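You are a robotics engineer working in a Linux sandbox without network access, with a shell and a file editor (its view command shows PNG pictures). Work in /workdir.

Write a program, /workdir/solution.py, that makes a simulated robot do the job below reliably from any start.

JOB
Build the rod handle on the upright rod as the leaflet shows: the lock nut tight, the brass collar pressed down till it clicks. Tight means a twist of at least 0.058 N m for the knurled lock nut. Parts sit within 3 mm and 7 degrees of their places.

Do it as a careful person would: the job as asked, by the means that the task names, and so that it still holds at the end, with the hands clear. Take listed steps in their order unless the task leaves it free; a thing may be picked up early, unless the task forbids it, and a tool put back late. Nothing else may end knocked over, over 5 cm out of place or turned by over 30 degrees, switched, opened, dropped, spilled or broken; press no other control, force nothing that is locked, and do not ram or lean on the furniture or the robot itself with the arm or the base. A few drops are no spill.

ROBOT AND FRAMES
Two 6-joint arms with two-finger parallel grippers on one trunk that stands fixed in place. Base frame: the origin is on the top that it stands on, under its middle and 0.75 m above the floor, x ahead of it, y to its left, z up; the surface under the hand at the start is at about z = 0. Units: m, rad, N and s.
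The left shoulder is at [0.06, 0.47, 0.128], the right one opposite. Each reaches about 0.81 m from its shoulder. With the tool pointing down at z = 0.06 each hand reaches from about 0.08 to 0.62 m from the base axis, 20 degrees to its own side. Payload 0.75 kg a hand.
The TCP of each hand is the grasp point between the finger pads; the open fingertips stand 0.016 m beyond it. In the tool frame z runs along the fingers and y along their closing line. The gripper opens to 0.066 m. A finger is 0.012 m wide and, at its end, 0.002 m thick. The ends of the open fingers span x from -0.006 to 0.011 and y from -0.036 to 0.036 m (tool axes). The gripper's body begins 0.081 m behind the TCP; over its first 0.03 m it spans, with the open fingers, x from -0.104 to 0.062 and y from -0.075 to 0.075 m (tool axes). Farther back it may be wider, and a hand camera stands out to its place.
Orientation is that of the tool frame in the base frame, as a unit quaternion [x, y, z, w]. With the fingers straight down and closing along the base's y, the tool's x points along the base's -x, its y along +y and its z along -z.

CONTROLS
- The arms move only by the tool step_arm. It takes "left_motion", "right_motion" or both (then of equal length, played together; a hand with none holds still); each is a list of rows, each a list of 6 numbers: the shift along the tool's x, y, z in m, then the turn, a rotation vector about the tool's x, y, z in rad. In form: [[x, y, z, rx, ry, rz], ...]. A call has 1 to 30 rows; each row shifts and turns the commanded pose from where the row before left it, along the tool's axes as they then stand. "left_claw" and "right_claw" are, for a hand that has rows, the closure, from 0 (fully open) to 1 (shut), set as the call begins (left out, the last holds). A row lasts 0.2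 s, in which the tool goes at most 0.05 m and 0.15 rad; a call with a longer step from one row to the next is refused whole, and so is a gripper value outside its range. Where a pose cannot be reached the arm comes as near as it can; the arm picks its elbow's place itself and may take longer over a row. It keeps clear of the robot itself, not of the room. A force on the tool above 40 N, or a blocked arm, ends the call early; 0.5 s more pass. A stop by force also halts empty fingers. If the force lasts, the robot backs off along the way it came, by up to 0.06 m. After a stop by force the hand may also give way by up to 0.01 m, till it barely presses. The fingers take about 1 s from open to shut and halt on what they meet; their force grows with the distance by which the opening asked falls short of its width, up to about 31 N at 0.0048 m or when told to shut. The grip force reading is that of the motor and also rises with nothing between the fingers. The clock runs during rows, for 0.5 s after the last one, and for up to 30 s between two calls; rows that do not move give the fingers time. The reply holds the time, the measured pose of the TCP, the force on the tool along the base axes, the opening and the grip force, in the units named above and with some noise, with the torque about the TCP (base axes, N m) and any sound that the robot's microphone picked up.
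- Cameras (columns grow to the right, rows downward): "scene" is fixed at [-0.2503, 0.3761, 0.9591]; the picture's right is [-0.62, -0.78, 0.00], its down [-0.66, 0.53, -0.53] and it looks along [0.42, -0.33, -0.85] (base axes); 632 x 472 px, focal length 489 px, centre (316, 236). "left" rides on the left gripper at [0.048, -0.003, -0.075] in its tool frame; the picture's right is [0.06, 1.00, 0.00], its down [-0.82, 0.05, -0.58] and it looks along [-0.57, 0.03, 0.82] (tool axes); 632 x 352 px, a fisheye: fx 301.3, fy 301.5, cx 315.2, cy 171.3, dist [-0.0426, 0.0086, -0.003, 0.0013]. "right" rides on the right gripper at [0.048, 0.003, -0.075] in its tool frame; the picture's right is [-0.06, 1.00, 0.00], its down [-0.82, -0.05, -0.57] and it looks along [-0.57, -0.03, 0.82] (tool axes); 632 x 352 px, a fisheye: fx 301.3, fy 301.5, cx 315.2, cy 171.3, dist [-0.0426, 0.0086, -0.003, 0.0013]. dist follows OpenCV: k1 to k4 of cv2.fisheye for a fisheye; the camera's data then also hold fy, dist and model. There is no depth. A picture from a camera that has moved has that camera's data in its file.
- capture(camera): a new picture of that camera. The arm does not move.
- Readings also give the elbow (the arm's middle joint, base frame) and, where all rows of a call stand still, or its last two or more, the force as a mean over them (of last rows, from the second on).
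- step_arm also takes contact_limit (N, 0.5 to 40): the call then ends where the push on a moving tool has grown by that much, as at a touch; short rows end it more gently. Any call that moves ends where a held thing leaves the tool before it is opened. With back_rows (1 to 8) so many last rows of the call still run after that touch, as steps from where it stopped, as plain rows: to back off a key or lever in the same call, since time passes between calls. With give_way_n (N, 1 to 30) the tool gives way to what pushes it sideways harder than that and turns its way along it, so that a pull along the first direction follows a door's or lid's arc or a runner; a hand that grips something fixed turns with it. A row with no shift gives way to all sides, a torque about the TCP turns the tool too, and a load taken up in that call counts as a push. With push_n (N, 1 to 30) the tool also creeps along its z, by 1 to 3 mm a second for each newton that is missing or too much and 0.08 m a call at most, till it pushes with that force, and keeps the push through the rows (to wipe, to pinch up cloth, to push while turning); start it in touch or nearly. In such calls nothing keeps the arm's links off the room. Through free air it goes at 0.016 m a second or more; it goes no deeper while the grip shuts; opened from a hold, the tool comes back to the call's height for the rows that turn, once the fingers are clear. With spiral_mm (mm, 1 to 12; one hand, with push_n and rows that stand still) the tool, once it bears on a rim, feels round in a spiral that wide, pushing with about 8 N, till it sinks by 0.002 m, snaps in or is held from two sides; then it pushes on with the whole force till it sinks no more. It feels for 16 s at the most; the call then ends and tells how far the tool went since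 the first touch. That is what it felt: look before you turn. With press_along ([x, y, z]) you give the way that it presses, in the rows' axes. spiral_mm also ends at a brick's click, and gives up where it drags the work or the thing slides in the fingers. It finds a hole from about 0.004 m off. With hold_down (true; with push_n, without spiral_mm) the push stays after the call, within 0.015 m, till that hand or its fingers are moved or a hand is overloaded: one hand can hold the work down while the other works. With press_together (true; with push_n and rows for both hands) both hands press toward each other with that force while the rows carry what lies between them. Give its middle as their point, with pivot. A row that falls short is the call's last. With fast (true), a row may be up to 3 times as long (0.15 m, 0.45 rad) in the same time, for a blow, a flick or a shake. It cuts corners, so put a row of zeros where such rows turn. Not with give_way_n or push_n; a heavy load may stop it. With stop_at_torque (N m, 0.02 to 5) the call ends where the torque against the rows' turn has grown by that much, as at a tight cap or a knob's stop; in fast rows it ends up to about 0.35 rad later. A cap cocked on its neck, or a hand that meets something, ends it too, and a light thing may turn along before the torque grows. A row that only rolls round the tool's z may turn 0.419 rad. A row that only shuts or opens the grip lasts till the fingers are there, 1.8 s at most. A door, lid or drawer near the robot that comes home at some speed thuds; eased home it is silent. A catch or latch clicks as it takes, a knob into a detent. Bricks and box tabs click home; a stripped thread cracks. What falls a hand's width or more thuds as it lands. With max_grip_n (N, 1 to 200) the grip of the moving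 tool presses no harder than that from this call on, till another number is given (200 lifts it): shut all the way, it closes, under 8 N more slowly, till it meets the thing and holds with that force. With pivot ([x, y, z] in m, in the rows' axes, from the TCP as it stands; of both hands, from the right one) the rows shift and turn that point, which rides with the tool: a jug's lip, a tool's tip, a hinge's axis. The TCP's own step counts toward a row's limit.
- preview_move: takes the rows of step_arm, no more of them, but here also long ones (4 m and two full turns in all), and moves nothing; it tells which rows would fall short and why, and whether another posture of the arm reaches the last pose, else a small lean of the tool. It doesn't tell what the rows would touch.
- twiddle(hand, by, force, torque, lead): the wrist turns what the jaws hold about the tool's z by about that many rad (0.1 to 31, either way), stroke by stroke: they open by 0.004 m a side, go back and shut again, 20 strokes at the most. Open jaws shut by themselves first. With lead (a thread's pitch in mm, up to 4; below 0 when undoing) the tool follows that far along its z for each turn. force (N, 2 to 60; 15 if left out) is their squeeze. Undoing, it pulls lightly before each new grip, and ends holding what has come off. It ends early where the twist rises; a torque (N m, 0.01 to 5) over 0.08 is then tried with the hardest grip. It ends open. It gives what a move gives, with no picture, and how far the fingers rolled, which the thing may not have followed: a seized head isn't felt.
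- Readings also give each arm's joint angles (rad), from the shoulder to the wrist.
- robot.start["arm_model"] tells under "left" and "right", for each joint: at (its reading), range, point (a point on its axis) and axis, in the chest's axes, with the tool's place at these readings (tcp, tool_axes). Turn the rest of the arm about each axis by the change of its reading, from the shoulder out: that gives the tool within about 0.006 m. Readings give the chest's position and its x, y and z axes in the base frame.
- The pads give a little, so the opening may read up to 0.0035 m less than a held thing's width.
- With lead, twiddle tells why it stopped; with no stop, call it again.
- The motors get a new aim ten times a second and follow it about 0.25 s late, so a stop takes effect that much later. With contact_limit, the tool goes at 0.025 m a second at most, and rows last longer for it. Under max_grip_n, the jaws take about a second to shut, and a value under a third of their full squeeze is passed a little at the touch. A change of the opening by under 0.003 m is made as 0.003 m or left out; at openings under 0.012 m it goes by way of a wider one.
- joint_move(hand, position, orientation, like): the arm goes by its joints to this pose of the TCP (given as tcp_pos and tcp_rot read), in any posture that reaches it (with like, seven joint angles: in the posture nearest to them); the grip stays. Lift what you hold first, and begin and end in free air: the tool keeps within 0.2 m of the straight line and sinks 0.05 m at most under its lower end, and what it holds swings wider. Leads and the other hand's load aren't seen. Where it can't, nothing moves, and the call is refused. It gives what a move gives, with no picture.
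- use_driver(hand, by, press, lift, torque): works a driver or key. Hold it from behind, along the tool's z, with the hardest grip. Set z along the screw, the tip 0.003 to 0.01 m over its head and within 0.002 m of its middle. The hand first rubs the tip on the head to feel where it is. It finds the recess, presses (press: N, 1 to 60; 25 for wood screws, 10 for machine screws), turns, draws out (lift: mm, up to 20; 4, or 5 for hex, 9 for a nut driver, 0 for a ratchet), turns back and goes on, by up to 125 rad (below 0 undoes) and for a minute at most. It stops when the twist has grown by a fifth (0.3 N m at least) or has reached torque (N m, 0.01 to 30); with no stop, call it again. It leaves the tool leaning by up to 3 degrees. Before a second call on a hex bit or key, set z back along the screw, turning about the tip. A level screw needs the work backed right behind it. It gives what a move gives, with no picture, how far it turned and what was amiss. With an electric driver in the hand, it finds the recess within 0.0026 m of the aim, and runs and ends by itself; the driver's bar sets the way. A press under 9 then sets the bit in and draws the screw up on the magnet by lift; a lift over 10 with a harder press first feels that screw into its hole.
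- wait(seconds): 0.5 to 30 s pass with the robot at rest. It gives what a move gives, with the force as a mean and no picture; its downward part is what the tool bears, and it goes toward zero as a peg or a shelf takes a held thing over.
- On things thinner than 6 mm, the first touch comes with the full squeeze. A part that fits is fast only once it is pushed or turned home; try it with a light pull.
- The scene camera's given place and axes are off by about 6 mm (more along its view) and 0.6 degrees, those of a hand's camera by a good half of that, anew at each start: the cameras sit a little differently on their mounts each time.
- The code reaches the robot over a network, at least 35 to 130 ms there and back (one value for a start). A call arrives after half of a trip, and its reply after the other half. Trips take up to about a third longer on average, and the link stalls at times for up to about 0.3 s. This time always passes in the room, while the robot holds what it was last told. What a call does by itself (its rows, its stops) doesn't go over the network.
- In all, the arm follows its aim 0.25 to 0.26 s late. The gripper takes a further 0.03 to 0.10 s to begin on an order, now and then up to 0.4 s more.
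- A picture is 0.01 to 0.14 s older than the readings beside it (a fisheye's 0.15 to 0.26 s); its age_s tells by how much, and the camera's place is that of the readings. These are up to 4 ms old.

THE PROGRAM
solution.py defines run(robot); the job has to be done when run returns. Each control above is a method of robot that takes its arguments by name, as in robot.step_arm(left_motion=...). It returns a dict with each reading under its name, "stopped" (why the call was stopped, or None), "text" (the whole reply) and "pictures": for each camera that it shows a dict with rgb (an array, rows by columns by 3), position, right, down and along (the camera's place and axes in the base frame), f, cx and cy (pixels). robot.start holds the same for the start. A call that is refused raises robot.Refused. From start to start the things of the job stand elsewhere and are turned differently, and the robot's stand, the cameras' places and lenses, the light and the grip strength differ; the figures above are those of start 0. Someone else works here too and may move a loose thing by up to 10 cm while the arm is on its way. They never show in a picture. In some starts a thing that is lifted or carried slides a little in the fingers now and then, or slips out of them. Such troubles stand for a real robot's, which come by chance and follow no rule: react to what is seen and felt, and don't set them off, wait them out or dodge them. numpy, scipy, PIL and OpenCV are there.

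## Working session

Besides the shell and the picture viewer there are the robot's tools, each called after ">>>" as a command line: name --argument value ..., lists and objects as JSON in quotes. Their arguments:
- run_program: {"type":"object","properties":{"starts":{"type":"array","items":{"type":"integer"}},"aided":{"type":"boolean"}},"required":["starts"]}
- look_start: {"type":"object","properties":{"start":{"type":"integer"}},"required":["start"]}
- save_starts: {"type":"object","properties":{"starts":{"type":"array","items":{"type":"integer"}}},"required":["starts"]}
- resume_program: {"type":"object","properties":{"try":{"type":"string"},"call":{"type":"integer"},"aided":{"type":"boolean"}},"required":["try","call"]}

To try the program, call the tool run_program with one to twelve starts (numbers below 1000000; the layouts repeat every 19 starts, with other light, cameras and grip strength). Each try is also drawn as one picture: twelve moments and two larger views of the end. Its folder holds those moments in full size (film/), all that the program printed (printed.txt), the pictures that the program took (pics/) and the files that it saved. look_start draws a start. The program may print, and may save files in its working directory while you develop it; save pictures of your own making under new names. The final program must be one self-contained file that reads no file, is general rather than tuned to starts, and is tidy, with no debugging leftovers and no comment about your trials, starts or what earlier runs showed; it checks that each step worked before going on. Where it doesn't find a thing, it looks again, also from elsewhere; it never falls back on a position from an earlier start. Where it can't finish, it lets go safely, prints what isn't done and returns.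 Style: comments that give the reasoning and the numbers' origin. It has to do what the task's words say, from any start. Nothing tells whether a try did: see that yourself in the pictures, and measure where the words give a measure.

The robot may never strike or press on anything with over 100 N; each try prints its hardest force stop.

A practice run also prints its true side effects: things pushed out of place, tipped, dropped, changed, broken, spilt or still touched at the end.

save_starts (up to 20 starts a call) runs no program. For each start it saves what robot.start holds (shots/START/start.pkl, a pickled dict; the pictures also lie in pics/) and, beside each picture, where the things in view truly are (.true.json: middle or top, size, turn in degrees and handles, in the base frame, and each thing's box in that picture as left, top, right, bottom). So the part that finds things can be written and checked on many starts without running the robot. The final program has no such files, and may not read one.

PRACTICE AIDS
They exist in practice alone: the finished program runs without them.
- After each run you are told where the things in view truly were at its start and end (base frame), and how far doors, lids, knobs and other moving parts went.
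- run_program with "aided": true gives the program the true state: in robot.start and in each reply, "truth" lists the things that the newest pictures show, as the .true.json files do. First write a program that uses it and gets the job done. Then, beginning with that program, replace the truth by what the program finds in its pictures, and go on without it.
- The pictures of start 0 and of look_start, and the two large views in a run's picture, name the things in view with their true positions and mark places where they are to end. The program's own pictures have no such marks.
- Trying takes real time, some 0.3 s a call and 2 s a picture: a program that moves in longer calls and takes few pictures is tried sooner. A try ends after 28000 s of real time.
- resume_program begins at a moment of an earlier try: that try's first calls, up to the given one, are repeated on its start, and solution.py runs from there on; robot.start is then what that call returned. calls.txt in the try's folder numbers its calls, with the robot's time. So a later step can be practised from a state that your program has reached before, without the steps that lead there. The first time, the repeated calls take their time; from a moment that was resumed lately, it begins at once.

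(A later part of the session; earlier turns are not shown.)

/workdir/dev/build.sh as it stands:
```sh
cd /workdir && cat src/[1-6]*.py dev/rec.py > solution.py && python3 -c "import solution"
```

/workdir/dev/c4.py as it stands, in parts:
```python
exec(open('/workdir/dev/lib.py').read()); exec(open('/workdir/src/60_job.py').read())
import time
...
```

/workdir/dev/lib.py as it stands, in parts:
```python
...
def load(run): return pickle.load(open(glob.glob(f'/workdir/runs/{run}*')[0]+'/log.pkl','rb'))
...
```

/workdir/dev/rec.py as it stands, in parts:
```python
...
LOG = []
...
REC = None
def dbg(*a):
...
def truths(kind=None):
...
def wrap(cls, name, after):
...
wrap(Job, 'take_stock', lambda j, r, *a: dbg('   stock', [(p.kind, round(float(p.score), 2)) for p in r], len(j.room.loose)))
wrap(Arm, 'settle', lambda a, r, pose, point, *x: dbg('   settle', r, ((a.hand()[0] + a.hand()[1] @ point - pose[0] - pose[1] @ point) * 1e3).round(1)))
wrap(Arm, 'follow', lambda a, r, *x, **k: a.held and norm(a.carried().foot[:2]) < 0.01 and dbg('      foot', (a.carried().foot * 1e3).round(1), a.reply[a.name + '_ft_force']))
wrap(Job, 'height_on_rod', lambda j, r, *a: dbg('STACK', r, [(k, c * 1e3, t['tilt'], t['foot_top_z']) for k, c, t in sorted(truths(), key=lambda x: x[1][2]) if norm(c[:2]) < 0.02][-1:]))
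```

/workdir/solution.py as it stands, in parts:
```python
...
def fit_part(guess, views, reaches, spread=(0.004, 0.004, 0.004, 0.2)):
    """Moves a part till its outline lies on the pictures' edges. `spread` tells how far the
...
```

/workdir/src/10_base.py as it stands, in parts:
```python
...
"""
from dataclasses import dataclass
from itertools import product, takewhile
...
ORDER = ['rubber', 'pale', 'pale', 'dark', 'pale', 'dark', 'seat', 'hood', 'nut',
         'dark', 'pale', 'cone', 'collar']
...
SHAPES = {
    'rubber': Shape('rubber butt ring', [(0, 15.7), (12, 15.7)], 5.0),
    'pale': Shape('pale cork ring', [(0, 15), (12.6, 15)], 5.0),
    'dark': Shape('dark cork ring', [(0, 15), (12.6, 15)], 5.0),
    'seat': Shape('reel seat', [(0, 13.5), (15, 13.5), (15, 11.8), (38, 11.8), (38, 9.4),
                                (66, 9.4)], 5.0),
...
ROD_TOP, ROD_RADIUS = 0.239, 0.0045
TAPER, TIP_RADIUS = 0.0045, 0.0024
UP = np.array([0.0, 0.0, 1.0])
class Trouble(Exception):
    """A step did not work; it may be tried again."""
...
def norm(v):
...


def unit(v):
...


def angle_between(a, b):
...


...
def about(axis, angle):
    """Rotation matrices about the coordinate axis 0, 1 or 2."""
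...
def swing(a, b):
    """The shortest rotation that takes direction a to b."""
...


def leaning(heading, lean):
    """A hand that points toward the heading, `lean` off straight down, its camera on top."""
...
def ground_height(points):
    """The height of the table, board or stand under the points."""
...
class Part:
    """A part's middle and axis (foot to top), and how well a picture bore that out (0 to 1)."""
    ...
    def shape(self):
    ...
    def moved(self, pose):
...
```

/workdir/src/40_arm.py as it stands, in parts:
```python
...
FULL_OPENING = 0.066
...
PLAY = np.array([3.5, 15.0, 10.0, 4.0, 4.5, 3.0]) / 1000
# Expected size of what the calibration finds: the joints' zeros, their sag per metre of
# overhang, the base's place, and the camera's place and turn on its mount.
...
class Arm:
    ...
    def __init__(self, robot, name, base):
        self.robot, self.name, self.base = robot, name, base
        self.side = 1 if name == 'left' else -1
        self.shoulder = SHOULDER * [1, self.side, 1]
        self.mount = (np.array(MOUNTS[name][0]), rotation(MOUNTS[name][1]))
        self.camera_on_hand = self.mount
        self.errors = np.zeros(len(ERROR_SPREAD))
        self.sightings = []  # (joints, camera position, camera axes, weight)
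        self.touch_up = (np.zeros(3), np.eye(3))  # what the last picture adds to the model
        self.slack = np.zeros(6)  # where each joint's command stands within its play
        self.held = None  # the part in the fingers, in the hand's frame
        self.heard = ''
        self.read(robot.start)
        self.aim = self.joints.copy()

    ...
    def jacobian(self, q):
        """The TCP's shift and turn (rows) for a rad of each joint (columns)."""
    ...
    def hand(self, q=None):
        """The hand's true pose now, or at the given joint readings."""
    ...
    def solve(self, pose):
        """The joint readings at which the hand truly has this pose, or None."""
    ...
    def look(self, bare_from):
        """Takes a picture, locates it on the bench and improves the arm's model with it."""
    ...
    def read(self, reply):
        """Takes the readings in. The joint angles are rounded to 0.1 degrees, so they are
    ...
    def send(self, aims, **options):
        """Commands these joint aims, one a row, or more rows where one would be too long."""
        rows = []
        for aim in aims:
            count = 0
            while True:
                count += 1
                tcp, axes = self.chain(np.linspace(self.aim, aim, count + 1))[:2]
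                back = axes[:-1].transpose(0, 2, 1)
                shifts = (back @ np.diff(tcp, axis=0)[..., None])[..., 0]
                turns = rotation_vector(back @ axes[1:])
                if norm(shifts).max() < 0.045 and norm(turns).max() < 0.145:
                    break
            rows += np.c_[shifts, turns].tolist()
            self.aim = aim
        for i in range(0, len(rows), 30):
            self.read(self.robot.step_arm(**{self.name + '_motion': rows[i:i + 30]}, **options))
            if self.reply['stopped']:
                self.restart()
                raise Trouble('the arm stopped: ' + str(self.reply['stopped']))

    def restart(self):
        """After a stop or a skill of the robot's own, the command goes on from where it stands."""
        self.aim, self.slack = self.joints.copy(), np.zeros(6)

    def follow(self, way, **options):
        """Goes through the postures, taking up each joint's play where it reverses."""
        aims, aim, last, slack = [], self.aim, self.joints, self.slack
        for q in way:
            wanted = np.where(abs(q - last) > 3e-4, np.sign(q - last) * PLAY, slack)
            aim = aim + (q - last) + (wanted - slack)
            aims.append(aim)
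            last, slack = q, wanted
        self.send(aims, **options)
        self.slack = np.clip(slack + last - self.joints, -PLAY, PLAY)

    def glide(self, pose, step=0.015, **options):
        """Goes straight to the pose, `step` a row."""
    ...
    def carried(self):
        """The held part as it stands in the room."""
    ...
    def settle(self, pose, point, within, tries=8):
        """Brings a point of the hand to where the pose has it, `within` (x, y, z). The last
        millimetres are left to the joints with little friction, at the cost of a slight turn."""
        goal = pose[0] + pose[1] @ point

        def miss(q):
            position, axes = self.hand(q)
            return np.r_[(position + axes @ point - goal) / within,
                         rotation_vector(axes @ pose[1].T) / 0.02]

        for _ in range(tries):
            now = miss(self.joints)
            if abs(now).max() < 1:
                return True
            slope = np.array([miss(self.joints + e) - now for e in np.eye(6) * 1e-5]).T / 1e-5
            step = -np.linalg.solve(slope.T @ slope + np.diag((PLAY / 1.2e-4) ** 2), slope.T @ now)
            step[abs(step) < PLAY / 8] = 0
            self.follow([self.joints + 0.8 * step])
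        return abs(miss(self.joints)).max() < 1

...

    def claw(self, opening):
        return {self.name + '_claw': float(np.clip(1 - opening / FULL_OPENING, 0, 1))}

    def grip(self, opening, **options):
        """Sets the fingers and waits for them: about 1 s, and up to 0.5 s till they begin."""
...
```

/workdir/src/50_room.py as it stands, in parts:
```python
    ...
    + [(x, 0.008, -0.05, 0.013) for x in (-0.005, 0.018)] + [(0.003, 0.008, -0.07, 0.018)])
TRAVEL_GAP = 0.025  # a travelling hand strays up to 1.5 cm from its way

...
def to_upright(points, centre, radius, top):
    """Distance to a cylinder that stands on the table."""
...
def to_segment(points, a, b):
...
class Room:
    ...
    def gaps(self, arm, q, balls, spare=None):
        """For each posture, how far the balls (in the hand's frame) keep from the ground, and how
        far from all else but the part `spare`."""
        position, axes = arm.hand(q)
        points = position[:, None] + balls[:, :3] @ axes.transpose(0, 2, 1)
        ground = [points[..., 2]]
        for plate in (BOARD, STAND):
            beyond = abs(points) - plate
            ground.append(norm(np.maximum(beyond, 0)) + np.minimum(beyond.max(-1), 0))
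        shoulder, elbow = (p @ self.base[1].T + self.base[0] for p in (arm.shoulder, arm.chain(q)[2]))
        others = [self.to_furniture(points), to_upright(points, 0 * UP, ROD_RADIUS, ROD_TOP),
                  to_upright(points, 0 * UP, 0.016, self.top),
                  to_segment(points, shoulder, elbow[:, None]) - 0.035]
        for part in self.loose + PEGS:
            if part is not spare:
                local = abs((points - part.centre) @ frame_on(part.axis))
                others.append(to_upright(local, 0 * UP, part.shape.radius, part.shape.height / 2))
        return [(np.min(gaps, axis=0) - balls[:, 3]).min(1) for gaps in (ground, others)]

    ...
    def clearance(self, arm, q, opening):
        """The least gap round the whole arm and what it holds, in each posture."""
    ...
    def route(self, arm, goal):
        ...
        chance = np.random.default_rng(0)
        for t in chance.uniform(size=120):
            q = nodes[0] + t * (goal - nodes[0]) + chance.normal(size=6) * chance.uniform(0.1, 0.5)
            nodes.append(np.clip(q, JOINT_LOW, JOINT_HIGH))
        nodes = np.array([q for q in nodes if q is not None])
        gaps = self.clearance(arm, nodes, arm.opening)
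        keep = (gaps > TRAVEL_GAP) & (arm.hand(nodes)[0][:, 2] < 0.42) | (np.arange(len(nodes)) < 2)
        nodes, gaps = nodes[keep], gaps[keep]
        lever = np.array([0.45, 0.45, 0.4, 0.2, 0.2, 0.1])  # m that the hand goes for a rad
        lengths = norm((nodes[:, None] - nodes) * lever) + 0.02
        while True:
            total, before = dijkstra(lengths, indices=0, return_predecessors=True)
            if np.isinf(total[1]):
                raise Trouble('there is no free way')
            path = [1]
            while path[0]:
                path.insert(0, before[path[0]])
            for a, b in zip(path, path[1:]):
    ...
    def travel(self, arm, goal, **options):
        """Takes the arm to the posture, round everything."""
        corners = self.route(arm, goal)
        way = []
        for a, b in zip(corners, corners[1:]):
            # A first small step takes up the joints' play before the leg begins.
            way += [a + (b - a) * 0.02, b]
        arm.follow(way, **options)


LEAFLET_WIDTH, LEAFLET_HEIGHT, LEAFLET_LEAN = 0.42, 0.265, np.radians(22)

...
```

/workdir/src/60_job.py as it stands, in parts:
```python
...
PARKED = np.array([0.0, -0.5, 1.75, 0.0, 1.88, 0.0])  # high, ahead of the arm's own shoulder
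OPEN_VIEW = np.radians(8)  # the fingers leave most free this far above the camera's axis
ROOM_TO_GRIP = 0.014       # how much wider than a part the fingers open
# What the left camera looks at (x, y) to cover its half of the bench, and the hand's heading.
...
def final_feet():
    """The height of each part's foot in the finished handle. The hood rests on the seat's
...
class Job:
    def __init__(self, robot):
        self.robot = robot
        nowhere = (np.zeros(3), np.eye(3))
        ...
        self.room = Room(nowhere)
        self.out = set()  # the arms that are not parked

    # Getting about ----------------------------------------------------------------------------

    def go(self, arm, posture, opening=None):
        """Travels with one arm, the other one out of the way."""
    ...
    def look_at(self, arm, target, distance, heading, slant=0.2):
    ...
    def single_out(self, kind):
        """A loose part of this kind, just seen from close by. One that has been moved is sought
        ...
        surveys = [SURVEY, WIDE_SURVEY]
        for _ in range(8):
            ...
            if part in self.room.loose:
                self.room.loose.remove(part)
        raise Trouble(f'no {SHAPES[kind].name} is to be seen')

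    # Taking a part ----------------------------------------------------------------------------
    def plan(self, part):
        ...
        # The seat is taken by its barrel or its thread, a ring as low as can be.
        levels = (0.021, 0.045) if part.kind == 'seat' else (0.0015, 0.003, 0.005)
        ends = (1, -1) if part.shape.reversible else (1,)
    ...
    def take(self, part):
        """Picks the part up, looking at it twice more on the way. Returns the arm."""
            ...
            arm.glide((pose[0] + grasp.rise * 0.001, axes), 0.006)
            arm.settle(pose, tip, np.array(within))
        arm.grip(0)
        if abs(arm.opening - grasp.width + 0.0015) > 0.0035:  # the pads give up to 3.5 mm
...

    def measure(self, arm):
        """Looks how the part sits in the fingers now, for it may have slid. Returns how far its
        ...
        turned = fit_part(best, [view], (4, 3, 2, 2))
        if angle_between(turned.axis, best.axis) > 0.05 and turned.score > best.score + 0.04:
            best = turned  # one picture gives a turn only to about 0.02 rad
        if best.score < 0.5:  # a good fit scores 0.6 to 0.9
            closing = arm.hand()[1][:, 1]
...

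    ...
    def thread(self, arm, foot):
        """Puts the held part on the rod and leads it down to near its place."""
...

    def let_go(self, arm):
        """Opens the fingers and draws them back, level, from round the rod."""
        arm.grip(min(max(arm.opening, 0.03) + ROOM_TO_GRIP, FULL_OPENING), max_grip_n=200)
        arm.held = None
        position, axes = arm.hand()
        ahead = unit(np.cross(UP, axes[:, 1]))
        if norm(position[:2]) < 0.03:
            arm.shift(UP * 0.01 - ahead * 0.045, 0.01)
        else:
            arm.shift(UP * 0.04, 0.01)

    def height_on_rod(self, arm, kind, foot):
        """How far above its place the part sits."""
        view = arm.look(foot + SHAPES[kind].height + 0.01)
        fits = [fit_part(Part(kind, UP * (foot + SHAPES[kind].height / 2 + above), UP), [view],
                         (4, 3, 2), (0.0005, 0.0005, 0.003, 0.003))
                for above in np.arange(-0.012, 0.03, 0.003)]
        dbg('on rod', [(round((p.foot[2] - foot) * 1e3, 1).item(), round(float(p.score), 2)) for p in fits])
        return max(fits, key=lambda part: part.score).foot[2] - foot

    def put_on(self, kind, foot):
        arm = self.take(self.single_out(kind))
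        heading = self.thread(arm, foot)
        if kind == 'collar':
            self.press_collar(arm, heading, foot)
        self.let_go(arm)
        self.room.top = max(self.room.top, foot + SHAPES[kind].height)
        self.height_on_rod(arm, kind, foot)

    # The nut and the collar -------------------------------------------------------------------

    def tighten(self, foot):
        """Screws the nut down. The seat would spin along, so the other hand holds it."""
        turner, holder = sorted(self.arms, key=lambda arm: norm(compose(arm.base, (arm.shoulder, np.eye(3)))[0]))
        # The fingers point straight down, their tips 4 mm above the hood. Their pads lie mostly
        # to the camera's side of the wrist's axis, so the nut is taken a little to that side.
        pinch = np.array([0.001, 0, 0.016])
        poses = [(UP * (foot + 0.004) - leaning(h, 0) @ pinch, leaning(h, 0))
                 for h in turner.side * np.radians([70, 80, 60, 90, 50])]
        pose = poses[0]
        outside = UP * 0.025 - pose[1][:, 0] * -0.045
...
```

View /workdir/v/a.png

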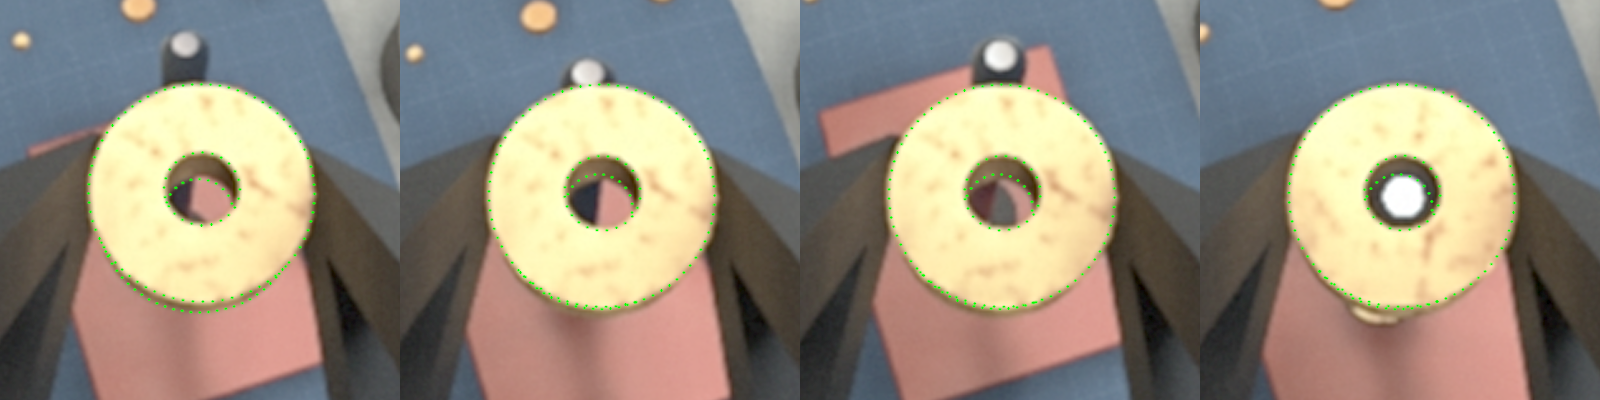

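```bash
cd /workdir && cp -r src dev/src_017 && python3 - <<'EOF'
import re
def sub(f, a, b, n=1):
    s = open(f).read(); assert s.count(a) >= 1, (f, a); open(f, 'w').write(s.replace(a, b) if n == 0 else s.replace(a, b, n))
def between(f, a, b, new):
    s = open(f).read(); i = s.index(a); j = s.index(b, i) if b else len(s); open(f, 'w').write(s[:i] + new + s[j:])
A = 'src/40_arm.py'
sub(A, "# Expected size of what", """STIFFNESS = np.array([600, 220, 400, 75, 85, 17])  # N m for a rad that a joint lags its command
LEVERS = np.array([0.45, 0.45, 0.4, 0.2, 0.2, 0.1])  # about how far the hand goes for a rad
# Expected size of what""")
sub(A, "        self.held = None  #", "        self.strain = np.zeros(6)  # how far beyond that it lags, since this was last cleared\n        self.held = None  #")
sub(A, """            self.read(self.robot.step_arm(**{self.name + '_motion': rows[i:i + 30]}, **options))
            if self.reply['stopped']:
                self.restart()
                raise Trouble('the arm stopped: ' + str(self.reply['stopped']))

    def restart(self):
        \"\"\"After a stop or a skill of the robot's own, the command goes on from where it stands.\"\"\"
        self.aim, self.slack = self.joints.copy(), np.zeros(6)
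""", """            stopped = self._step(rows[i:i + 30], **options)
            if stopped:
                raise Trouble(stopped)

    def _step(self, rows, **options):
        \"\"\"Plays the rows. Returns why they ended early, if they did; the command then goes on
        from where the arm stands.\"\"\"
        try:
            self.read(self.robot.step_arm(**{self.name + '_motion': rows}, **options))
            short = 'out of reach' in self.reply['text']
            stopped = self.reply['stopped'] or ('a move fell short' if short else None)
        except self.robot.Refused as refusal:
            stopped = f'a move was refused: {refusal}'
        if stopped:
            self.aim, self.slack = self.joints.copy(), np.zeros(6)
        return stopped
""")
sub(A, """        self.slack = np.clip(slack + last - self.joints, -PLAY, PLAY)
""", """        behind = slack + last - self.joints
        self.slack = np.clip(behind, -PLAY, PLAY)
        self.strain += behind - self.slack
""")
between(A, "        for _ in range(tries):\n            now = miss", "    def claw(", '''        self.strain[:] = 0
        for _ in range(tries):
            now = miss(self.joints)
            if abs(now).max() < 1:
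                break
            slope = np.array([miss(self.joints + e) - now for e in np.eye(6) * 1e-5]).T / 1e-5
            step = -np.linalg.solve(slope.T @ slope + np.diag((PLAY / 1.2e-4) ** 2), slope.T @ now)
            step[abs(step) < PLAY / 8] = 0
            self.follow([self.joints + step * min(0.8, 0.005 / norm(now[:3] * within))])
            if norm(self.jacobian(self.joints)[:3] @ self.strain) > 0.0035:  # about 8 N
                self.send([self.aim - self.strain])
                break
        return norm(miss(self.joints)[:3] * within)

    def roll(self, by, step, **options):
        """Turns the wrist about the tool's z, `step` a row. Returns why it stopped, if it did."""
        count = int(np.ceil(abs(by) / step - 1e-9)) or 1
        self.aim = self.aim - np.eye(6)[5] * self.side * by
        return self._step([[0, 0, 0, 0, 0, by / count]] * count, **options)

    def leaning_on(self, point, force):
        """How far the command has to lie beyond the joints for a point (in the room) of the
        blocked hand to press with this force."""
        shift, turn = self.base[1] @ self.jacobian(self.joints).reshape(2, 3, 6)
        bend = (force @ shift + np.cross(point - self.hand()[0], force) @ turn) / STIFFNESS
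        return bend + np.clip(2 * bend, -PLAY, PLAY)

''')
sub(A, """millimetres are left to the joints with little friction, at the cost of a slight turn.\"\"\"""", """millimetres are left to the joints with little friction, at the cost of a slight turn.
        If the hand bears on something, it eases off. Returns the distance that is left.\"\"\"""")
R = 'src/50_room.py'
sub(R, """                  to_segment(points, shoulder, elbow[:, None]) - 0.035]""", """                  to_segment(points, shoulder, elbow[:, None]) - 0.035,
                  to_upright(points, shoulder, *KEEP_OUT)]""")
sub(R, "TRAVEL_GAP = ", """# Radius and height of what the robot keeps a hand out of round the arm's own base (mapped with
# preview_move), and 17 mm more, since it judges by the command, which the hand trails.
KEEP_OUT = (0.125, 0.105)
TRAVEL_GAP = """)
sub(R, """        lever = np.array([0.45, 0.45, 0.4, 0.2, 0.2, 0.1])  # m that the hand goes for a rad
        lengths = norm((nodes[:, None] - nodes) * lever) + 0.02""", """        lengths = norm((nodes[:, None] - nodes) * LEVERS) + 0.02""")
sub(R, """        arm.follow(way, **options)
""", """        arm.follow(way, **options)
        if norm((arm.joints - goal) * LEVERS) > 0.04:
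            raise Trouble('the arm did not arrive')
""")
J = 'src/60_job.py'
sub(J, """            arm.settle(pose, tip, np.array(within))
        arm.grip(0)""", """            if arm.settle(pose, tip, np.array(within)) > 0.005:
                raise Trouble(f'the fingers did not get round the {part.shape.name}')
        arm.grip(0)""")
sub(J, "(0.0015, 0.003, 0.005)", "(0.002, 0.0035, 0.005)")
sub(J, "        self.room.loose.remove(part)\n        held =", "        self.room.loose.remove(part)\n        self.taken_from = arm.hand()\n        held =")
sub(J, """        if angle_between(turned.axis, best.axis) > 0.05 and turned.score > best.score + 0.04:
            best = turned  # one picture gives a turn only to about 0.02 rad
""", """        # Seen nearly along the axis, a rim is easily taken for the other one, 1.3 mm beside it.
        if (norm(turned.axis - best.axis) * best.shape.height > 0.0016
                and turned.score > best.score + 0.04):
            best = turned
""")
sub(J, "        self.out = set()  # the arms that are not parked\n", """        self.out = set()  # the arms that are not parked
        self.taken_from = None  # the hand's pose as it took the part that is now under way
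""")
between(J, "    def let_go(self, arm):", None, '''    def let_go(self, arm):
        """Opens the fingers and takes them away: back from round the rod, or else upward."""
        arm.grip(min(max(arm.opening, 0.03) + ROOM_TO_GRIP, FULL_OPENING), max_grip_n=200)
        arm.held = None
        position, axes = arm.hand()
        if norm(position[:2]) > 0.03:
            if self.room.clearance(arm, arm.joints[None], arm.opening)[0] < 0.01:
                arm.shift(UP * 0.04, 0.01)
        elif axes[2, 2] < -0.95:  # the hand stands over the rod
            arm.shift(UP * 0.025, 0.008)
            arm.shift(axes[:, 0] * 0.045, 0.008)
        else:
            arm.shift(UP * 0.01 - unit(np.cross(UP, axes[:, 1])) * 0.045, 0.01)

    def find_on_rod(self, arm, kind, foot):
        """The part as it is seen on the rod, in its place or above it, or None."""
        height, views = SHAPES[kind].height, []
        top, self.room.top = self.room.top, max(self.room.top, foot + height + 0.005)
        try:
            for heading in (1.92, 1.2):  # a doubtful sight is checked from elsewhere
                views += self.look_at(arm, UP * (foot + height / 2), 0.17, -arm.side * heading, 0.9)
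                fits = [fit_part(Part(kind, UP * (z + height / 2), UP), views, (4, 3, 2),
                                 (0.001, 0.001, 0.003, 0.003))
                        for z in np.arange(foot, ROD_TOP, 0.003)]
                dbg('on rod', sorted([(round(float(p.score), 2), round((p.foot[2] - foot) * 1e3, 1).item()) for p in fits])[:-7:-1])
                best = max(fits, key=lambda part: part.score)
                if best.score > 0.55:
                    break
        finally:
            self.room.top = top
        return best if best.score > 0.42 else None

    def put_on(self, kind, foot):
        """Puts one part in its place on the rod."""
        # The nut rests 4.5 mm high, on the start of the thread.
        highest = foot + (0.008 if kind == 'nut' else 0.003)
        # One that left the fingers early may have slid down the rod by itself.
        part = self.find_on_rod(self.nearer_first()[0], kind, foot) if self.taken_from else None
        if part is None or part.foot[2] > highest:
            arm = self.take(self.single_out(kind))
            self.thread(arm, foot)
            if kind == 'collar':
                self.press_home(arm, foot)
            self.let_go(arm)
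            part = self.find_on_rod(arm, kind, foot)
            if part is None or part.foot[2] > highest:
                dbg('TROUBLE not in place')
        self.room.top, self.taken_from = max(self.room.top, foot + SHAPES[kind].height), None

    # The nut and the collar -------------------------------------------------------------------

    def nearer_first(self):
        return sorted(self.arms, key=lambda arm: norm(arm.base[0] + arm.base[1] @ arm.shoulder))

    def tighten(self, foot):
        """Screws the nut down. The seat would spin along, so the other hand holds it."""
        turner, holder = self.nearer_first()
        # The fingers point straight down, their tips 4 mm above the hood. Their pads lie mostly
        # to the camera's side of the wrist's axis, so the nut is taken a little to that side.
        pinch, tips = np.array([0.001, 0, 0.016]), UP * (foot + 0.004)
        axes = leaning(turner.side * np.radians(70), 0)  # the hand's long back faces away
        above = tips - axes @ pinch + UP * 0.025
        self.go(turner, turner.solve((above + axes[:, 0] * 0.045, axes)), 0.05)
        turner.look(self.room.top)
        turner.glide((above, axes), 0.008)
        turner.glide((above - UP * 0.023, axes), 0.008)
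        rolled_at_first = turner.joints[5]
        self.hold_seat(holder, foot - 0.03)
        for stroke in range(14):
            turner.roll(turner.side * (turner.joints[5] - 0.9) - 1.5, 0.4)
            turner.look(self.room.top)
            axes = swing(turner.hand()[1][:, 2], -UP) @ turner.hand()[1]
            if turner.settle((tips - axes @ pinch, axes), pinch, np.array([7, 7, 12]) / 1e4) > 0.003:
                raise Trouble('the fingers did not get round the nut')
            # Seven strokes seat the nut; if more are needed, the light grip is slipping.
            tight = self.turn_nut(turner, 10 + 3 * max(stroke - 7, 0))
            turner.grip(0.04)
            if tight:
                break
        turner.roll(turner.side * (turner.joints[5] - rolled_at_first), 0.4)
        self.withdraw()
        nut = self.find_on_rod(turner, 'nut', foot)
        if not tight or nut is None or nut.foot[2] > foot + 0.0025:
            dbg('TROUBLE the nut is not tight')

    def hold_seat(self, arm, height):
        axes = leaning(-arm.side * 1.92, np.radians(80))  # nearly level, under the other hand
        pose = (UP * height - axes @ [0.003, 0, 0.006], axes)
        posture = arm.solve((pose[0] - axes[:, 2] * 0.05, axes))
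        if posture is None:
            raise Trouble('the seat is out of reach')
        self.out.add(arm)
        self.room.travel(arm, posture, **arm.claw(0.05))
        arm.look(self.room.top)
        arm.glide(pose, 0.008)
        arm.look(self.room.top)
        arm.settle(pose, UP * 0.006, np.array([0.0006, 0.0015, 0.0015]))
        arm.grip(0)
        if not 0.018 < arm.opening < 0.026:
            raise Trouble('the fingers did not close on the seat')
        arm.shift(-UP * 0.002)  # a slight push steadies the stand

    @staticmethod
    def turn_nut(arm, squeeze):
        """One stroke of the wrist. Tells whether the nut is tight. A 10 N grip slips at about
        0.15 N m, which is well over the twist asked and keeps the thread from harm."""
        arm.grip(0, max_grip_n=squeeze)
        if not 0.023 < arm.opening < 0.03:
            raise Trouble('the fingers did not close on the nut')
        stopped = arm.roll(3.0, 0.2, stop_at_torque=0.07)
        dbg('stroke', arm.joints[5], stopped, arm.opening, arm.reply[arm.name + '_ft_torque'])
        if not stopped:
            return False
        twists = []
        for _ in range(4):
            arm.roll(0.04, 0.04)
            twists.append(arm.reply[arm.name + '_ft_torque'][2])
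        dbg('twists', twists)
        return np.mean(twists) > TIGHT + 0.04  # the wrist's own friction reads as 0.04 at most

    def press_home(self, arm, foot):
        """Presses the held collar down till it clicks. Pushing the soft arm's command downward
        would also drag the rod sideways and tip the stand, so each joint is given just its
        share of an upright force, and any drift is steered against."""
        arm.heard = ''
        start = arm.carried().foot
        rest, aside = arm.aim - arm.slack, np.zeros(3)
        for force in (4, 8, 12, 16, 19, 22, 25, 28, 31):
            arm.send([rest + arm.leaning_on(start, aside - UP * force)] * 2)
            aside -= 700 * (arm.carried().foot - start) * [1, 1, 0]
            dbg('press', force, arm.carried().foot * 1e3, aside, arm.reply[arm.name + '_ft_force'], arm.heard, (arm.aim - arm.joints) * 1e3, arm.joints * 1e3)
            if 'click' in arm.heard:
                break
        self.measure(arm)
        arm.send([rest])
        arm.slack = np.zeros(6)
        if 'click' not in arm.heard:
            dbg('TROUBLE the collar did not click')

    # Troubles ---------------------------------------------------------------------------------

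    def withdraw(self):
        """Ends whatever the hands are about. A part that is not on the rod yet is put back."""
        for arm in self.nearer_first()[::-1]:
            if arm not in self.out:
                continue
            if arm.opening < 0.012:
                arm.held = None
            if arm.held and (norm(arm.carried().foot[:2]) > 0.008 or arm.carried().foot[2] > ROD_TOP - TAPER):
                position, axes = self.taken_from
                rims = arm.held.moved(self.taken_from).rims()
                position = position + UP * (0.001 + max((ground_height(rims) - rims[:, 2]).max(), 0))
                self.go(arm, arm.solve((position + UP * 0.04, axes)))
                arm.glide((position, axes), 0.006)
            self.let_go(arm)

    def persist(self, step, *arguments):
        """Does a step, withdrawing and beginning it again after each trouble."""
        for tries_left in range(5, -1, -1):
            try:
                return step(*arguments)
            except Trouble as trouble:
                dbg('TROUBLE', traceback.format_exc())
                if not tries_left:
                    raise
                print(f'Trying again: {trouble}')
                with suppress(Trouble):
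                    self.withdraw()

    def park(self):
        with suppress(Trouble):
            self.withdraw()
        for arm in self.out:
            with suppress(Trouble):
                self.room.travel(arm, PARKED)


def steps_of(job):
    steps = [('finding the bench and the parts', job.begin)]
    for kind, foot in zip(ORDER, final_feet()):
        steps.append((f'the {SHAPES[kind].name}', job.put_on, kind, foot))
        if kind == 'nut':
            steps.append(('tightening the nut', job.tighten, foot))
    return steps


def run(robot):
    job = Job(robot)
    steps = steps_of(job)
    try:
        while steps:
            job.persist(*steps[0][1:])
            steps.pop(0)
        print('The handle is built.')
    except Trouble as trouble:
        print(f'Giving up: {trouble}. Not done:', ', '.join(step[0] for step in steps))
    job.park()
''')
sub('src/10_base.py', "from dataclasses import", "from contextlib import suppress\nfrom dataclasses import")
sub(J, "ROOM_TO_GRIP = ", "TIGHT = 0.058              # N m, from the task\nROOM_TO_GRIP = ")
D = 'dev/rec.py'
between(D, "wrap(Job, 'height_on_rod'", None, '''wrap(Job, 'find_on_rod', lambda j, r, arm, kind, foot: (LOG.append(dict(call='onrod', n=REC.n, kind=kind, foot=foot)), dbg('STACK', kind, r and (round((r.foot[2] - foot) * 1e3, 1), round(r.score, 2)), [(k, c * 1e3, t['tilt'], t['foot_top_z']) for k, c, t in sorted(truths(), key=lambda x: x[1][2]) if norm(c[:2]) < 0.02][-1:])))
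def _state(job):
    P = lambda p: p and (p.kind, p.centre, p.axis, p.score)
    return dict(arms=[{k: (P(v) if k == 'held' else v) for k, v in a.__dict__.items() if k not in ('robot', 'reply')} for a in job.arms],
                room={k: ([P(p) for p in v] if k == 'loose' else v) for k, v in job.room.__dict__.items()}, out=[a.name for a in job.out])
STEP = [0]
def _after_step(job, r, *a):
    STEP[0] += 1; dbg('CHECKPOINT', STEP[0], a[1:]); pickle.dump((STEP[0], _state(job)), open(f'state{REC.n}.pkl', 'wb'))
wrap(Job, 'persist', _after_step)
def resume(path, only=None):
    """Skips to the step after a checkpoint."""
    global steps_of
    _steps = steps_of
    def steps_of(job):
        n, s = pickle.load(open(path, 'rb')); STEP[0] = n
        for a, d in zip(job.arms, s['arms']): a.__dict__.update(d); a.held = d['held'] and Part(*d['held'])
        job.room.__dict__.update(s['room']); job.room.loose = [Part(*p) for p in s['room']['loose']]
        job.out = {a for a in job.arms if a.name in s['out']}
        return _steps(job)[n:] if only is None else [_steps(job)[i] for i in only]
def only(*idx):
    global steps_of
    _steps = steps_of
    steps_of = lambda job: [_steps(job)[i] for i in idx]
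''')
sub(D, "dbg('   settle', r,", "dbg('   settle', 'OFF' * int(r > 0.0025), (norm(a.jacobian(a.joints)[:3] @ a.strain) * 1e3).round(1),")
EOF
cat dev/build.sh; sh dev/build.sh; echo "only(0,-1)" >> solution.py; python3 -c "import ast;ast.parse(open('solution.py').read())"; python3 dev/c4.py 2>&1 | cut -c1-200 | grep -c .;  python3 dev/c4.py 2>&1 | grep "NONE\|None\|Error"
```

```text
cd /workdir && cat src/[1-6]*.py dev/rec.py > solution.py && python3 -c "import solution"
35
```

>>> run_program --starts '[19,23,31]' --aided true

```text
start 19: the program ran to its end; ended at 180 s after 133 calls; force stops 0; side effects: none; picture: runs/019_start19/film.png
truly, at the start (base frame, m): rubber butt ring middle [0.204, 0.209, 0.016], turned -93.0 degrees; pale cork ring middle [0.196, 0.264, 0.016], turned -17.0 degrees; pale cork ring middle [0.265, 0.243, 0.016], turned -12.0 degrees; dark cork ring middle [0.077, 0.219, 0.016], turned 7.0 degrees; pale cork ring middle [0.308, -0.031, 0.014], turned -124.0 degrees; dark cork ring middle [0.023, 0.284, 0.006], turned 138.0 degrees; reel seat middle [0.334, -0.203, 0.021], turned -90.0 degrees; sliding hood middle [0.116, -0.209, 0.017], turned 39.0 degrees; dark cork ring middle [0.281, 0.124, 0.016], turned 39.0 degrees; pale cork ring middle [0.019, 0.198, 0.006], turned -40.0 degrees; cork nose cone middle [0.311, -0.093, 0.016], turned 156.0 degrees; knurled lock nut middle [0.057, -0.151, 0.012], turned 176.0 degrees; brass collar middle [0.035, -0.202, 0.005], turned 33.0 degrees; rod stand middle [0.183, 0.0, 0.125], turned -90.0 degrees; rod work board middle [0.183, 0.0, 0.008], turned -90.0 degrees; leaflet middle [0.461, -0.266, 0.133], turned -86.0 degrees
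truly, at the end (base frame, m): rubber butt ring middle [0.204, 0.209, 0.016], turned -93.0 degrees; pale cork ring middle [0.196, 0.264, 0.016], turned -17.0 degrees; pale cork ring middle [0.265, 0.243, 0.016], turned -12.0 degrees; dark cork ring middle [0.077, 0.219, 0.016], turned 7.0 degrees; pale cork ring middle [0.308, -0.031, 0.014], turned -122.0 degrees; dark cork ring middle [0.023, 0.284, 0.006], turned 138.0 degrees; reel seat middle [0.334, -0.203, 0.021], turned -90.0 degrees; sliding hood middle [0.116, -0.209, 0.017], turned 39.0 degrees; dark cork ring middle [0.281, 0.124, 0.016], turned 39.0 degrees; pale cork ring middle [0.019, 0.198, 0.006], turned -40.0 degrees; cork nose cone middle [0.311, -0.094, 0.016], turned 157.0 degrees; knurled lock nut middle [0.057, -0.151, 0.012], turned 175.0 degrees; brass collar middle [0.183, 0.0, 0.229], turned 167.0 degrees; leaflet middle [0.461, -0.266, 0.133], turned -86.0 degrees; paint box middle [0.449, -0.69, 0.008], turned -175.0 degrees
The handle is built.

start 23: the program ran to its end; ended at 158 s after 111 calls; force stops 0; side effects: none; picture: runs/019_start23/film.png
truly, at the start (base frame, m): rubber butt ring middle [0.098, 0.135, 0.016], turned -134.0 degrees; pale cork ring middle [0.076, 0.033, 0.016], turned -172.0 degrees; pale cork ring middle [0.223, 0.139, 0.016], turned 20.0 degrees; dark cork ring middle [0.163, 0.095, 0.016], turned -90.0 degrees; pale cork ring middle [0.308, 0.165, 0.014], turned -119.0 degrees; dark cork ring middle [0.019, 0.133, 0.006], turned 2.0 degrees; reel seat middle [0.289, -0.178, 0.043], turned 136.0 degrees; sliding hood middle [0.179, -0.367, 0.017], turned -34.0 degrees; dark cork ring middle [0.258, 0.063, 0.016],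 turned 6.0 degrees; pale cork ring middle [0.205, 0.029, 0.016], turned -171.0 degrees; cork nose cone middle [0.234, -0.206, 0.02], turned 8.0 degrees; knurled lock nut middle [0.14, -0.245, 0.016], turned -115.0 degrees; brass collar middle [0.148, 0.014, 0.015], turned 71.0 degrees; leaflet middle [0.43, -0.349, 0.133], turned -89.0 degrees; rod stand middle [0.183, -0.1, 0.125], turned -90.0 degrees; rod work board middle [0.183, -0.1, 0.008], turned -90.0 degrees
truly, at the end (base frame, m): rubber butt ring middle [0.098, 0.135, 0.016], turned -134.0 degrees; pale cork ring middle [0.076, 0.033, 0.016], turned -172.0 degrees; pale cork ring middle [0.223, 0.139, 0.016], turned 20.0 degrees; dark cork ring middle [0.163, 0.095, 0.016], turned -90.0 degrees; pale cork ring middle [0.308, 0.165, 0.014], turned -119.0 degrees; dark cork ring middle [0.019, 0.133, 0.006], turned 2.0 degrees; reel seat middle [0.289, -0.178, 0.043], turned 136.0 degrees; sliding hood middle [0.179, -0.367, 0.017], turned -34.0 degrees; dark cork ring middle [0.258, 0.063, 0.016], turned 6.0 degrees; pale cork ring middle [0.205, 0.029, 0.016], turned -171.0 degrees; cork nose cone middle [0.234, -0.206, 0.02], turned 8.0 degrees; knurled lock nut middle [0.14, -0.245, 0.016], turned -115.0 degrees; brass collar middle [0.183, -0.1, 0.228], turned 106.0 degrees; leaflet middle [0.43, -0.349, 0.133], turned -89.0 degrees
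The handle is built.

start 31: the program ran to its end; ended at 151 s after 113 calls; force stops 0; side effects: none; picture: runs/019_start31/film.png
truly, at the start (base frame, m): rubber butt ring middle [0.148, 0.217, 0.016], turned -75.0 degrees; pale cork ring middle [0.029, 0.103, 0.006], turned 129.0 degrees; pale cork ring middle [0.271, 0.182, 0.016], turned 84.0 degrees; dark cork ring middle [0.098, 0.332, 0.016], turned -33.0 degrees; pale cork ring middle [0.33, 0.359, 0.006], turned 158.0 degrees; dark cork ring middle [0.018, 0.324, 0.006], turned -150.0 degrees; reel seat middle [0.368, -0.016, 0.012], turned 69.0 degrees; sliding hood middle [0.018, -0.128, 0.007], turned 89.0 degrees; dark cork ring middle [0.31, 0.272, 0.013], turned -163.0 degrees; pale cork ring middle [0.141, 0.27, 0.016], turned -23.0 degrees; cork nose cone middle [0.311, 0.089, 0.017], turned -162.0 degrees; knurled lock nut middle [0.157, -0.113, 0.016], turned 17.0 degrees; brass collar middle [0.143, -0.211, 0.015], turned -112.0 degrees; paint box middle [0.449, -0.64, 0.008], turned -175.0 degrees; art brush middle [0.634, -0.638, 0.126], turned 140.0 degrees; art brush middle [0.644, -0.632, 0.126], turned 108.0 degrees
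truly, at the end (base frame, m): rubber butt ring middle [0.148, 0.217, 0.016], turned -75.0 degrees; pale cork ring middle [0.029, 0.103, 0.006], turned 129.0 degrees; pale cork ring middle [0.271, 0.182, 0.016], turned 84.0 degrees; dark cork ring middle [0.098, 0.332, 0.016], turned -33.0 degrees; dark cork ring middle [0.018, 0.324, 0.006], turned -150.0 degrees; reel seat middle [0.368, -0.016, 0.012], turned 69.0 degrees; sliding hood middle [0.018, -0.128, 0.007], turned 89.0 degrees; dark cork ring middle [0.31, 0.272, 0.013], turned -163.0 degrees; pale cork ring middle [0.141, 0.27, 0.016], turned -23.0 degrees; cork nose cone middle [0.311, 0.089, 0.017], turned -161.0 degrees; knurled lock nut middle [0.157, -0.113, 0.016], turned 17.0 degrees; brass collar middle [0.183, 0.05, 0.228], turned 177.0 degrees; paint box middle [0.449, -0.64, 0.008], turned -175.0 degrees; leaflet middle [0.509, -0.197, 0.133], turned -93.0 degrees
The handle is built.
```

```bash
cd /workdir; for s in 19 23 31; do echo == $s; grep "press\|TROUBLE\|STACK\|on rod\|>>\|MOVED" runs/019_start$s/debug.txt | sed 's/np.float64//g; s/array//g; s/  */ /g' | cut -c1-230; done
```

```text
== 19
[115 156s 288r] press 4 [ -1.6809 1.3049 227.3141] [ 0.6234 -0.3658 0. ] [0.0, 0.2, 6.4] [-6.8913 25.536 5.1004 5.9547 7.596 -9.1468] [1271.3255 91.8332 1477.3316 106.2913 1075.2068 2365.2183]
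[116 157s 291r] press 8 [ -1.5973 1.4392 227.0789] [ 1.1882 -0.8256 0. ] [-1.7, 2.6, 11.5] [-7.2976 33.502 11.3235 -1.9732 12.4571 -2.1123] [1270.0303 92.6713 1477.1535 109.5731 1075.3524 2358.206 ]
[117 158s 294r] press 12 [ -0.0477 1.3003 224.5604] [ 0.6684 -1.1882 0. ] [-0.4, 5.3, 15.8] [-7.3156 37.8759 14.8921 -1.0733 17.7107 -5.3671] [1268.4257 97.0524 1477.7238 105.7882 1075.3396 2361.1563]
[118 159s 297r] press 16 [ -0.0489 1.3229 224.5053] [ 0.1494 -1.5666 0. ] [0.6, 5.2, 18.4] [-5.3966 46.3935 18.9002 -3.6803 23.423 -3.5907] [1267.5047 97.189 1477.9187 108.2492 1075.3151 2358.1155]
[119 160s 300r] press 19 [ -0.0781 1.1737 224.3868] [-0.3493 -1.8406 0. ] [2.2, 6.3, 20.5] [-4.3917 52.4221 22.7563 -3.386 26.5847 -3.3164] [1267.486 97.5891 1477.3115 108.0272 1076.872 2358.092 ]
[120 161s 302r] press 22 [ -0.0826 1.0721 224.1856] [-0.8447 -2.0435 0. ] [0.9, 6.2, 23.1] [-3.3375 58.8358 25.5691 -3.1474 30.9005 -3.0204] [1267.4354 97.6514 1477.6918 107.9934 1077.0254 2358.0779]
[121 162s 305r] press 25 [ -0.1029 0.7654 223.7718] [-1.3259 -2.0316 0. ] [2.4, 6.6, 23.6] [-2.1464 65.3238 27.9218 -2.8044 34.5033 -2.6052] [1267.2852 97.6692 1478.5028 107.8927 1077.75 2357.8832]
[122 163s 309r] press 28 [ 3.5242 -2.719 202.0893] [-4.3461 0.4193 0. ] [6.2, 11.9, 18.9] [ 6.0358 41.5186 16.956 4.1287 28.326 -0.9202] [1260.2456 128.0702 1492.5294 101.3134 1087.7741 2356.3374]
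[123 164s 312r] press 31 [ 3.3874 -2.7055 202.1085] [-7.2706 2.8608 0. ] [4.6, 0.7, 14.9] [11.6209 48.6891 18.544 12.4121 25.3058 -9.0013] [1259.8177 128.1091 1492.5208 103.0252 1088.0423 2356.4701]
[126 166s 323r] TROUBLE the collar did not click
[131 174s 334r] on rod [(0.61, 2.9), (0.6, 3.1), (0.59, 3.4), (0.34, 6.5), (0.26, 12.6), (0.16, 15.6)]
[131 174s 334r] STACK collar ((2.9), (0.61)) [('collar', ([ 0., 0., 229.]), 0, [0.224, 0.233])]
== 23
[93 135s 253r] press 4 [ 0.1264 0.3015 226.7241] [ 0.0019 -0.0052 0. ] [0.9, -5.4, 9.8] [-0.3036 21.1763 11.1394 -1.7436 7.8731 0.8203] [1161.476 333.904 1328.2483 753.7831 908.8602 2084.1885]
[94 136s 257r] press 8 [ 0.0647 0.7379 223.5787] [ 0.0471 -0.316 0. ] [-2.1, 3.7, 9.3] [ 0.6952 28.7203 12.6231 -10.9111 10.8919 2.8515] [1160.4749 336.7593 1332.578 756.8943 909.5479 2082.1217]
[95 137s 261r] press 12 [ 0.1608 0.8331 223.4785] [ 0.0249 -0.6933 0. ] [-0.5, -0.8, 15.2] [ 0.9701 39.3267 16.3244 -16.7912 13.8689 1.0065] [1160.2618 336.678 1332.8981 756.8013 909.5646 2084.1835]
[96 138s 265r] >> step_arm ['heard: snap']
[96 138s 265r] press 16 [ 0.2626 0.4794 222.5572] [-0.0685 -0.8231 0. ] [0.7, 0.2, 18.1] heard: snap [ 0.7652 48.153 20.4683 -21.6804 18.4445 -1.0408] [1160.7612 338.3948 1332.7788 755.8943 908.1293 2086.1267]
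[97 139s 268r] press 19 [ 0.2664 0.4776 222.4589] [-0.1645 -0.9516 0. ] [-0.4, 0.6, 19.8] heard: snap [ 1.1443 55.8532 23.458 -26.0925 21.0655 0.3665] [1160.7278 338.5312 1332.8597 756.0356 908.1739 2084.1864]
[98 140s 273r] press 22 [ 0.3606 0.4819 222.4582] [-0.3265 -1.0832 0. ] [-2.7, 4.8, 20.2] heard: snap [ 1.6221 63.6977 26.497 -30.3813 23.9961 -2.8805] [1160.6026 338.5176 1332.9055 755.9892 907.9495 2087.3718]
[99 141s 276r] press 25 [ 0.3745 0.5551 222.3643] [-0.4982 -1.266 0. ] [0.4, -2.9, 29.4] heard: snap [ 2.4611 71.5269 29.1422 -35.5953 26.5301 3.6676] [1160.3059 338.5075 1333.3562 756.9447 908.2441 2080.4197]
[100 142s 280r] press 28 [ 0.3768 0.8626 221.8573] [-0.6715 -1.664 0. ] [-1.0, 3.3, 26.6] heard: snap [ 3.2329 79.2504 31.6341 -38.8461 28.1436 3.6792] [1160.1356 338.6193 1333.9406 755.9519 909.3577 2080.4449]
[101 143s 284r] press 31 [ 0.5577 2.0535 209.1918] [-0.9715 -2.8957 0. ] [2.2, -2.3, 25.9] heard: snap [ 2.3332 71.5223 31.9956 -24.9889 22.4336 -2.8593] [1161.7734 354.272 1336.5727 738.0368 917.5231 2087.3137]
[104 145s 294r] TROUBLE the collar did not click
[109 152s 303r] on rod [(0.6, 1.2), (0.6, 0.8), (0.33, 4.3), (0.29, 10.4), (0.2, 11.6), (0.19, 13.3)]
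[109 152s 303r] STACK collar ((0.8), (0.6)) [('collar', ([ 0., 0., 228.]), 0, [0.223, 0.232])]
== 31
[92 125s 238r] press 4 [ -0.0412 0.2799 228.009 ] [ 0.0375 -0.0238 0. ] [1.0, 0.8, 10.3] [-2.4095 11.9126 12.5278 13.9477 7.1344 -5.0161] [1086.9763 183.9714 1540.4358 845.8399 945.1044 1960.3535]
[93 126s 241r] press 8 [ 0.1802 0.3281 222.8845] [-0.08 -0.0813 0. ] [2.7, 5.2, 13.7] [-2.1788 13.3749 16.6672 8.4192 8.0332 -4.582 ] [1086.634 191.8692 1542.2874 844.5591 946.7543 1960.0127]
[94 127s 244r] press 12 [ 0.1371 0.1699 222.7619] [-0.1674 -0.0282 0. ] [2.4, 3.6, 14.8] [-1.5286 22.6514 20.3286 1.1221 9.8371 -8.1708] [1086.2503 191.9022 1542.62 845.2044 947.5606 1963.2801]
[95 128s 248r] >> step_arm ['heard: snap']
[95 128s 248r] press 16 [ 0.3334 0.0467 222.0556] [-0.3921 0.1113 0. ] [4.8, 10.0, 22.9] heard: snap [ -1.307 31.9839 22.5341 -4.828 14.2711 -11.4818] [1086.2873 191.9284 1544.4008 844.5252 945.6862 1966.6973]
[96 129s 250r] press 19 [ 0.3481 0.0517 222.0482] [-0.6272 0.2472 0. ] [2.4, 5.3, 21.2] heard: snap [-0.5371 38.9489 25.4937 -9.837 16.2212 -7.3173] [1086.1845 191.9913 1544.4257 844.8871 945.8338 1962.1286]
[97 130s 252r] press 22 [ 0.3584 0.0679 221.9523] [-0.8694 0.3718 0. ] [5.3, 9.0, 27.8] heard: snap [ 0.3902 45.8468 28.0131 -15.729 18.4901 -3.6661] [1085.9485 192.1163 1544.8931 846.1179 945.6813 1958.4485]
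[98 131s 255r] press 25 [ 0.3609 0.0714 221.5569] [-1.1135 0.494 0. ] [4.1, 7.1, 27.4] heard: snap [ 0.8258 52.9243 29.6869 -20.4993 22.209 -5.5898] [1086.2157 192.0534 1546.2097 846.1979 944.0644 1960.3054]
[99 132s 258r] press 28 [ 0.2836 -1.4619 210.7315] [-1.3034 1.6895 0. ] [2.3, 5.1, 22.2] heard: snap [ 0.9655 45.5615 30.4547 -9.5334 14.5856 -14.4575] [1086.7817 206.437 1548.4408 830.6261 953.8392 1969.0199]
[100 133s 261r] press 31 [ 0.0345 -1.6028 206.1291] [-1.3189 2.9836 0. ] [2.7, 3.8, 27.2] heard: snap [ 1.8643 47.0316 28.8416 -13.3197 14.6737 -9.2124] [1087.1254 212.4255 1552.2906 830.8288 953.4608 1965.2398]
[103 135s 269r] TROUBLE the collar did not click
[108 142s 278r] on rod [(0.54, 1.4), (0.5, 1.1), (0.36, 5.0), (0.22, 13.0), (0.22, 9.3), (0.2, 14.3)]
[111 144s 283r] on rod [(0.57, 1.0), (0.54, 1.1), (0.3, 4.5), (0.22, 10.2), (0.14, 14.0), (0.14, 13.1)]
[111 144s 283r] STACK collar ((1.0), (0.57)) [('collar', ([ 0., 0., 228.]), 0, [0.223, 0.232])]
```

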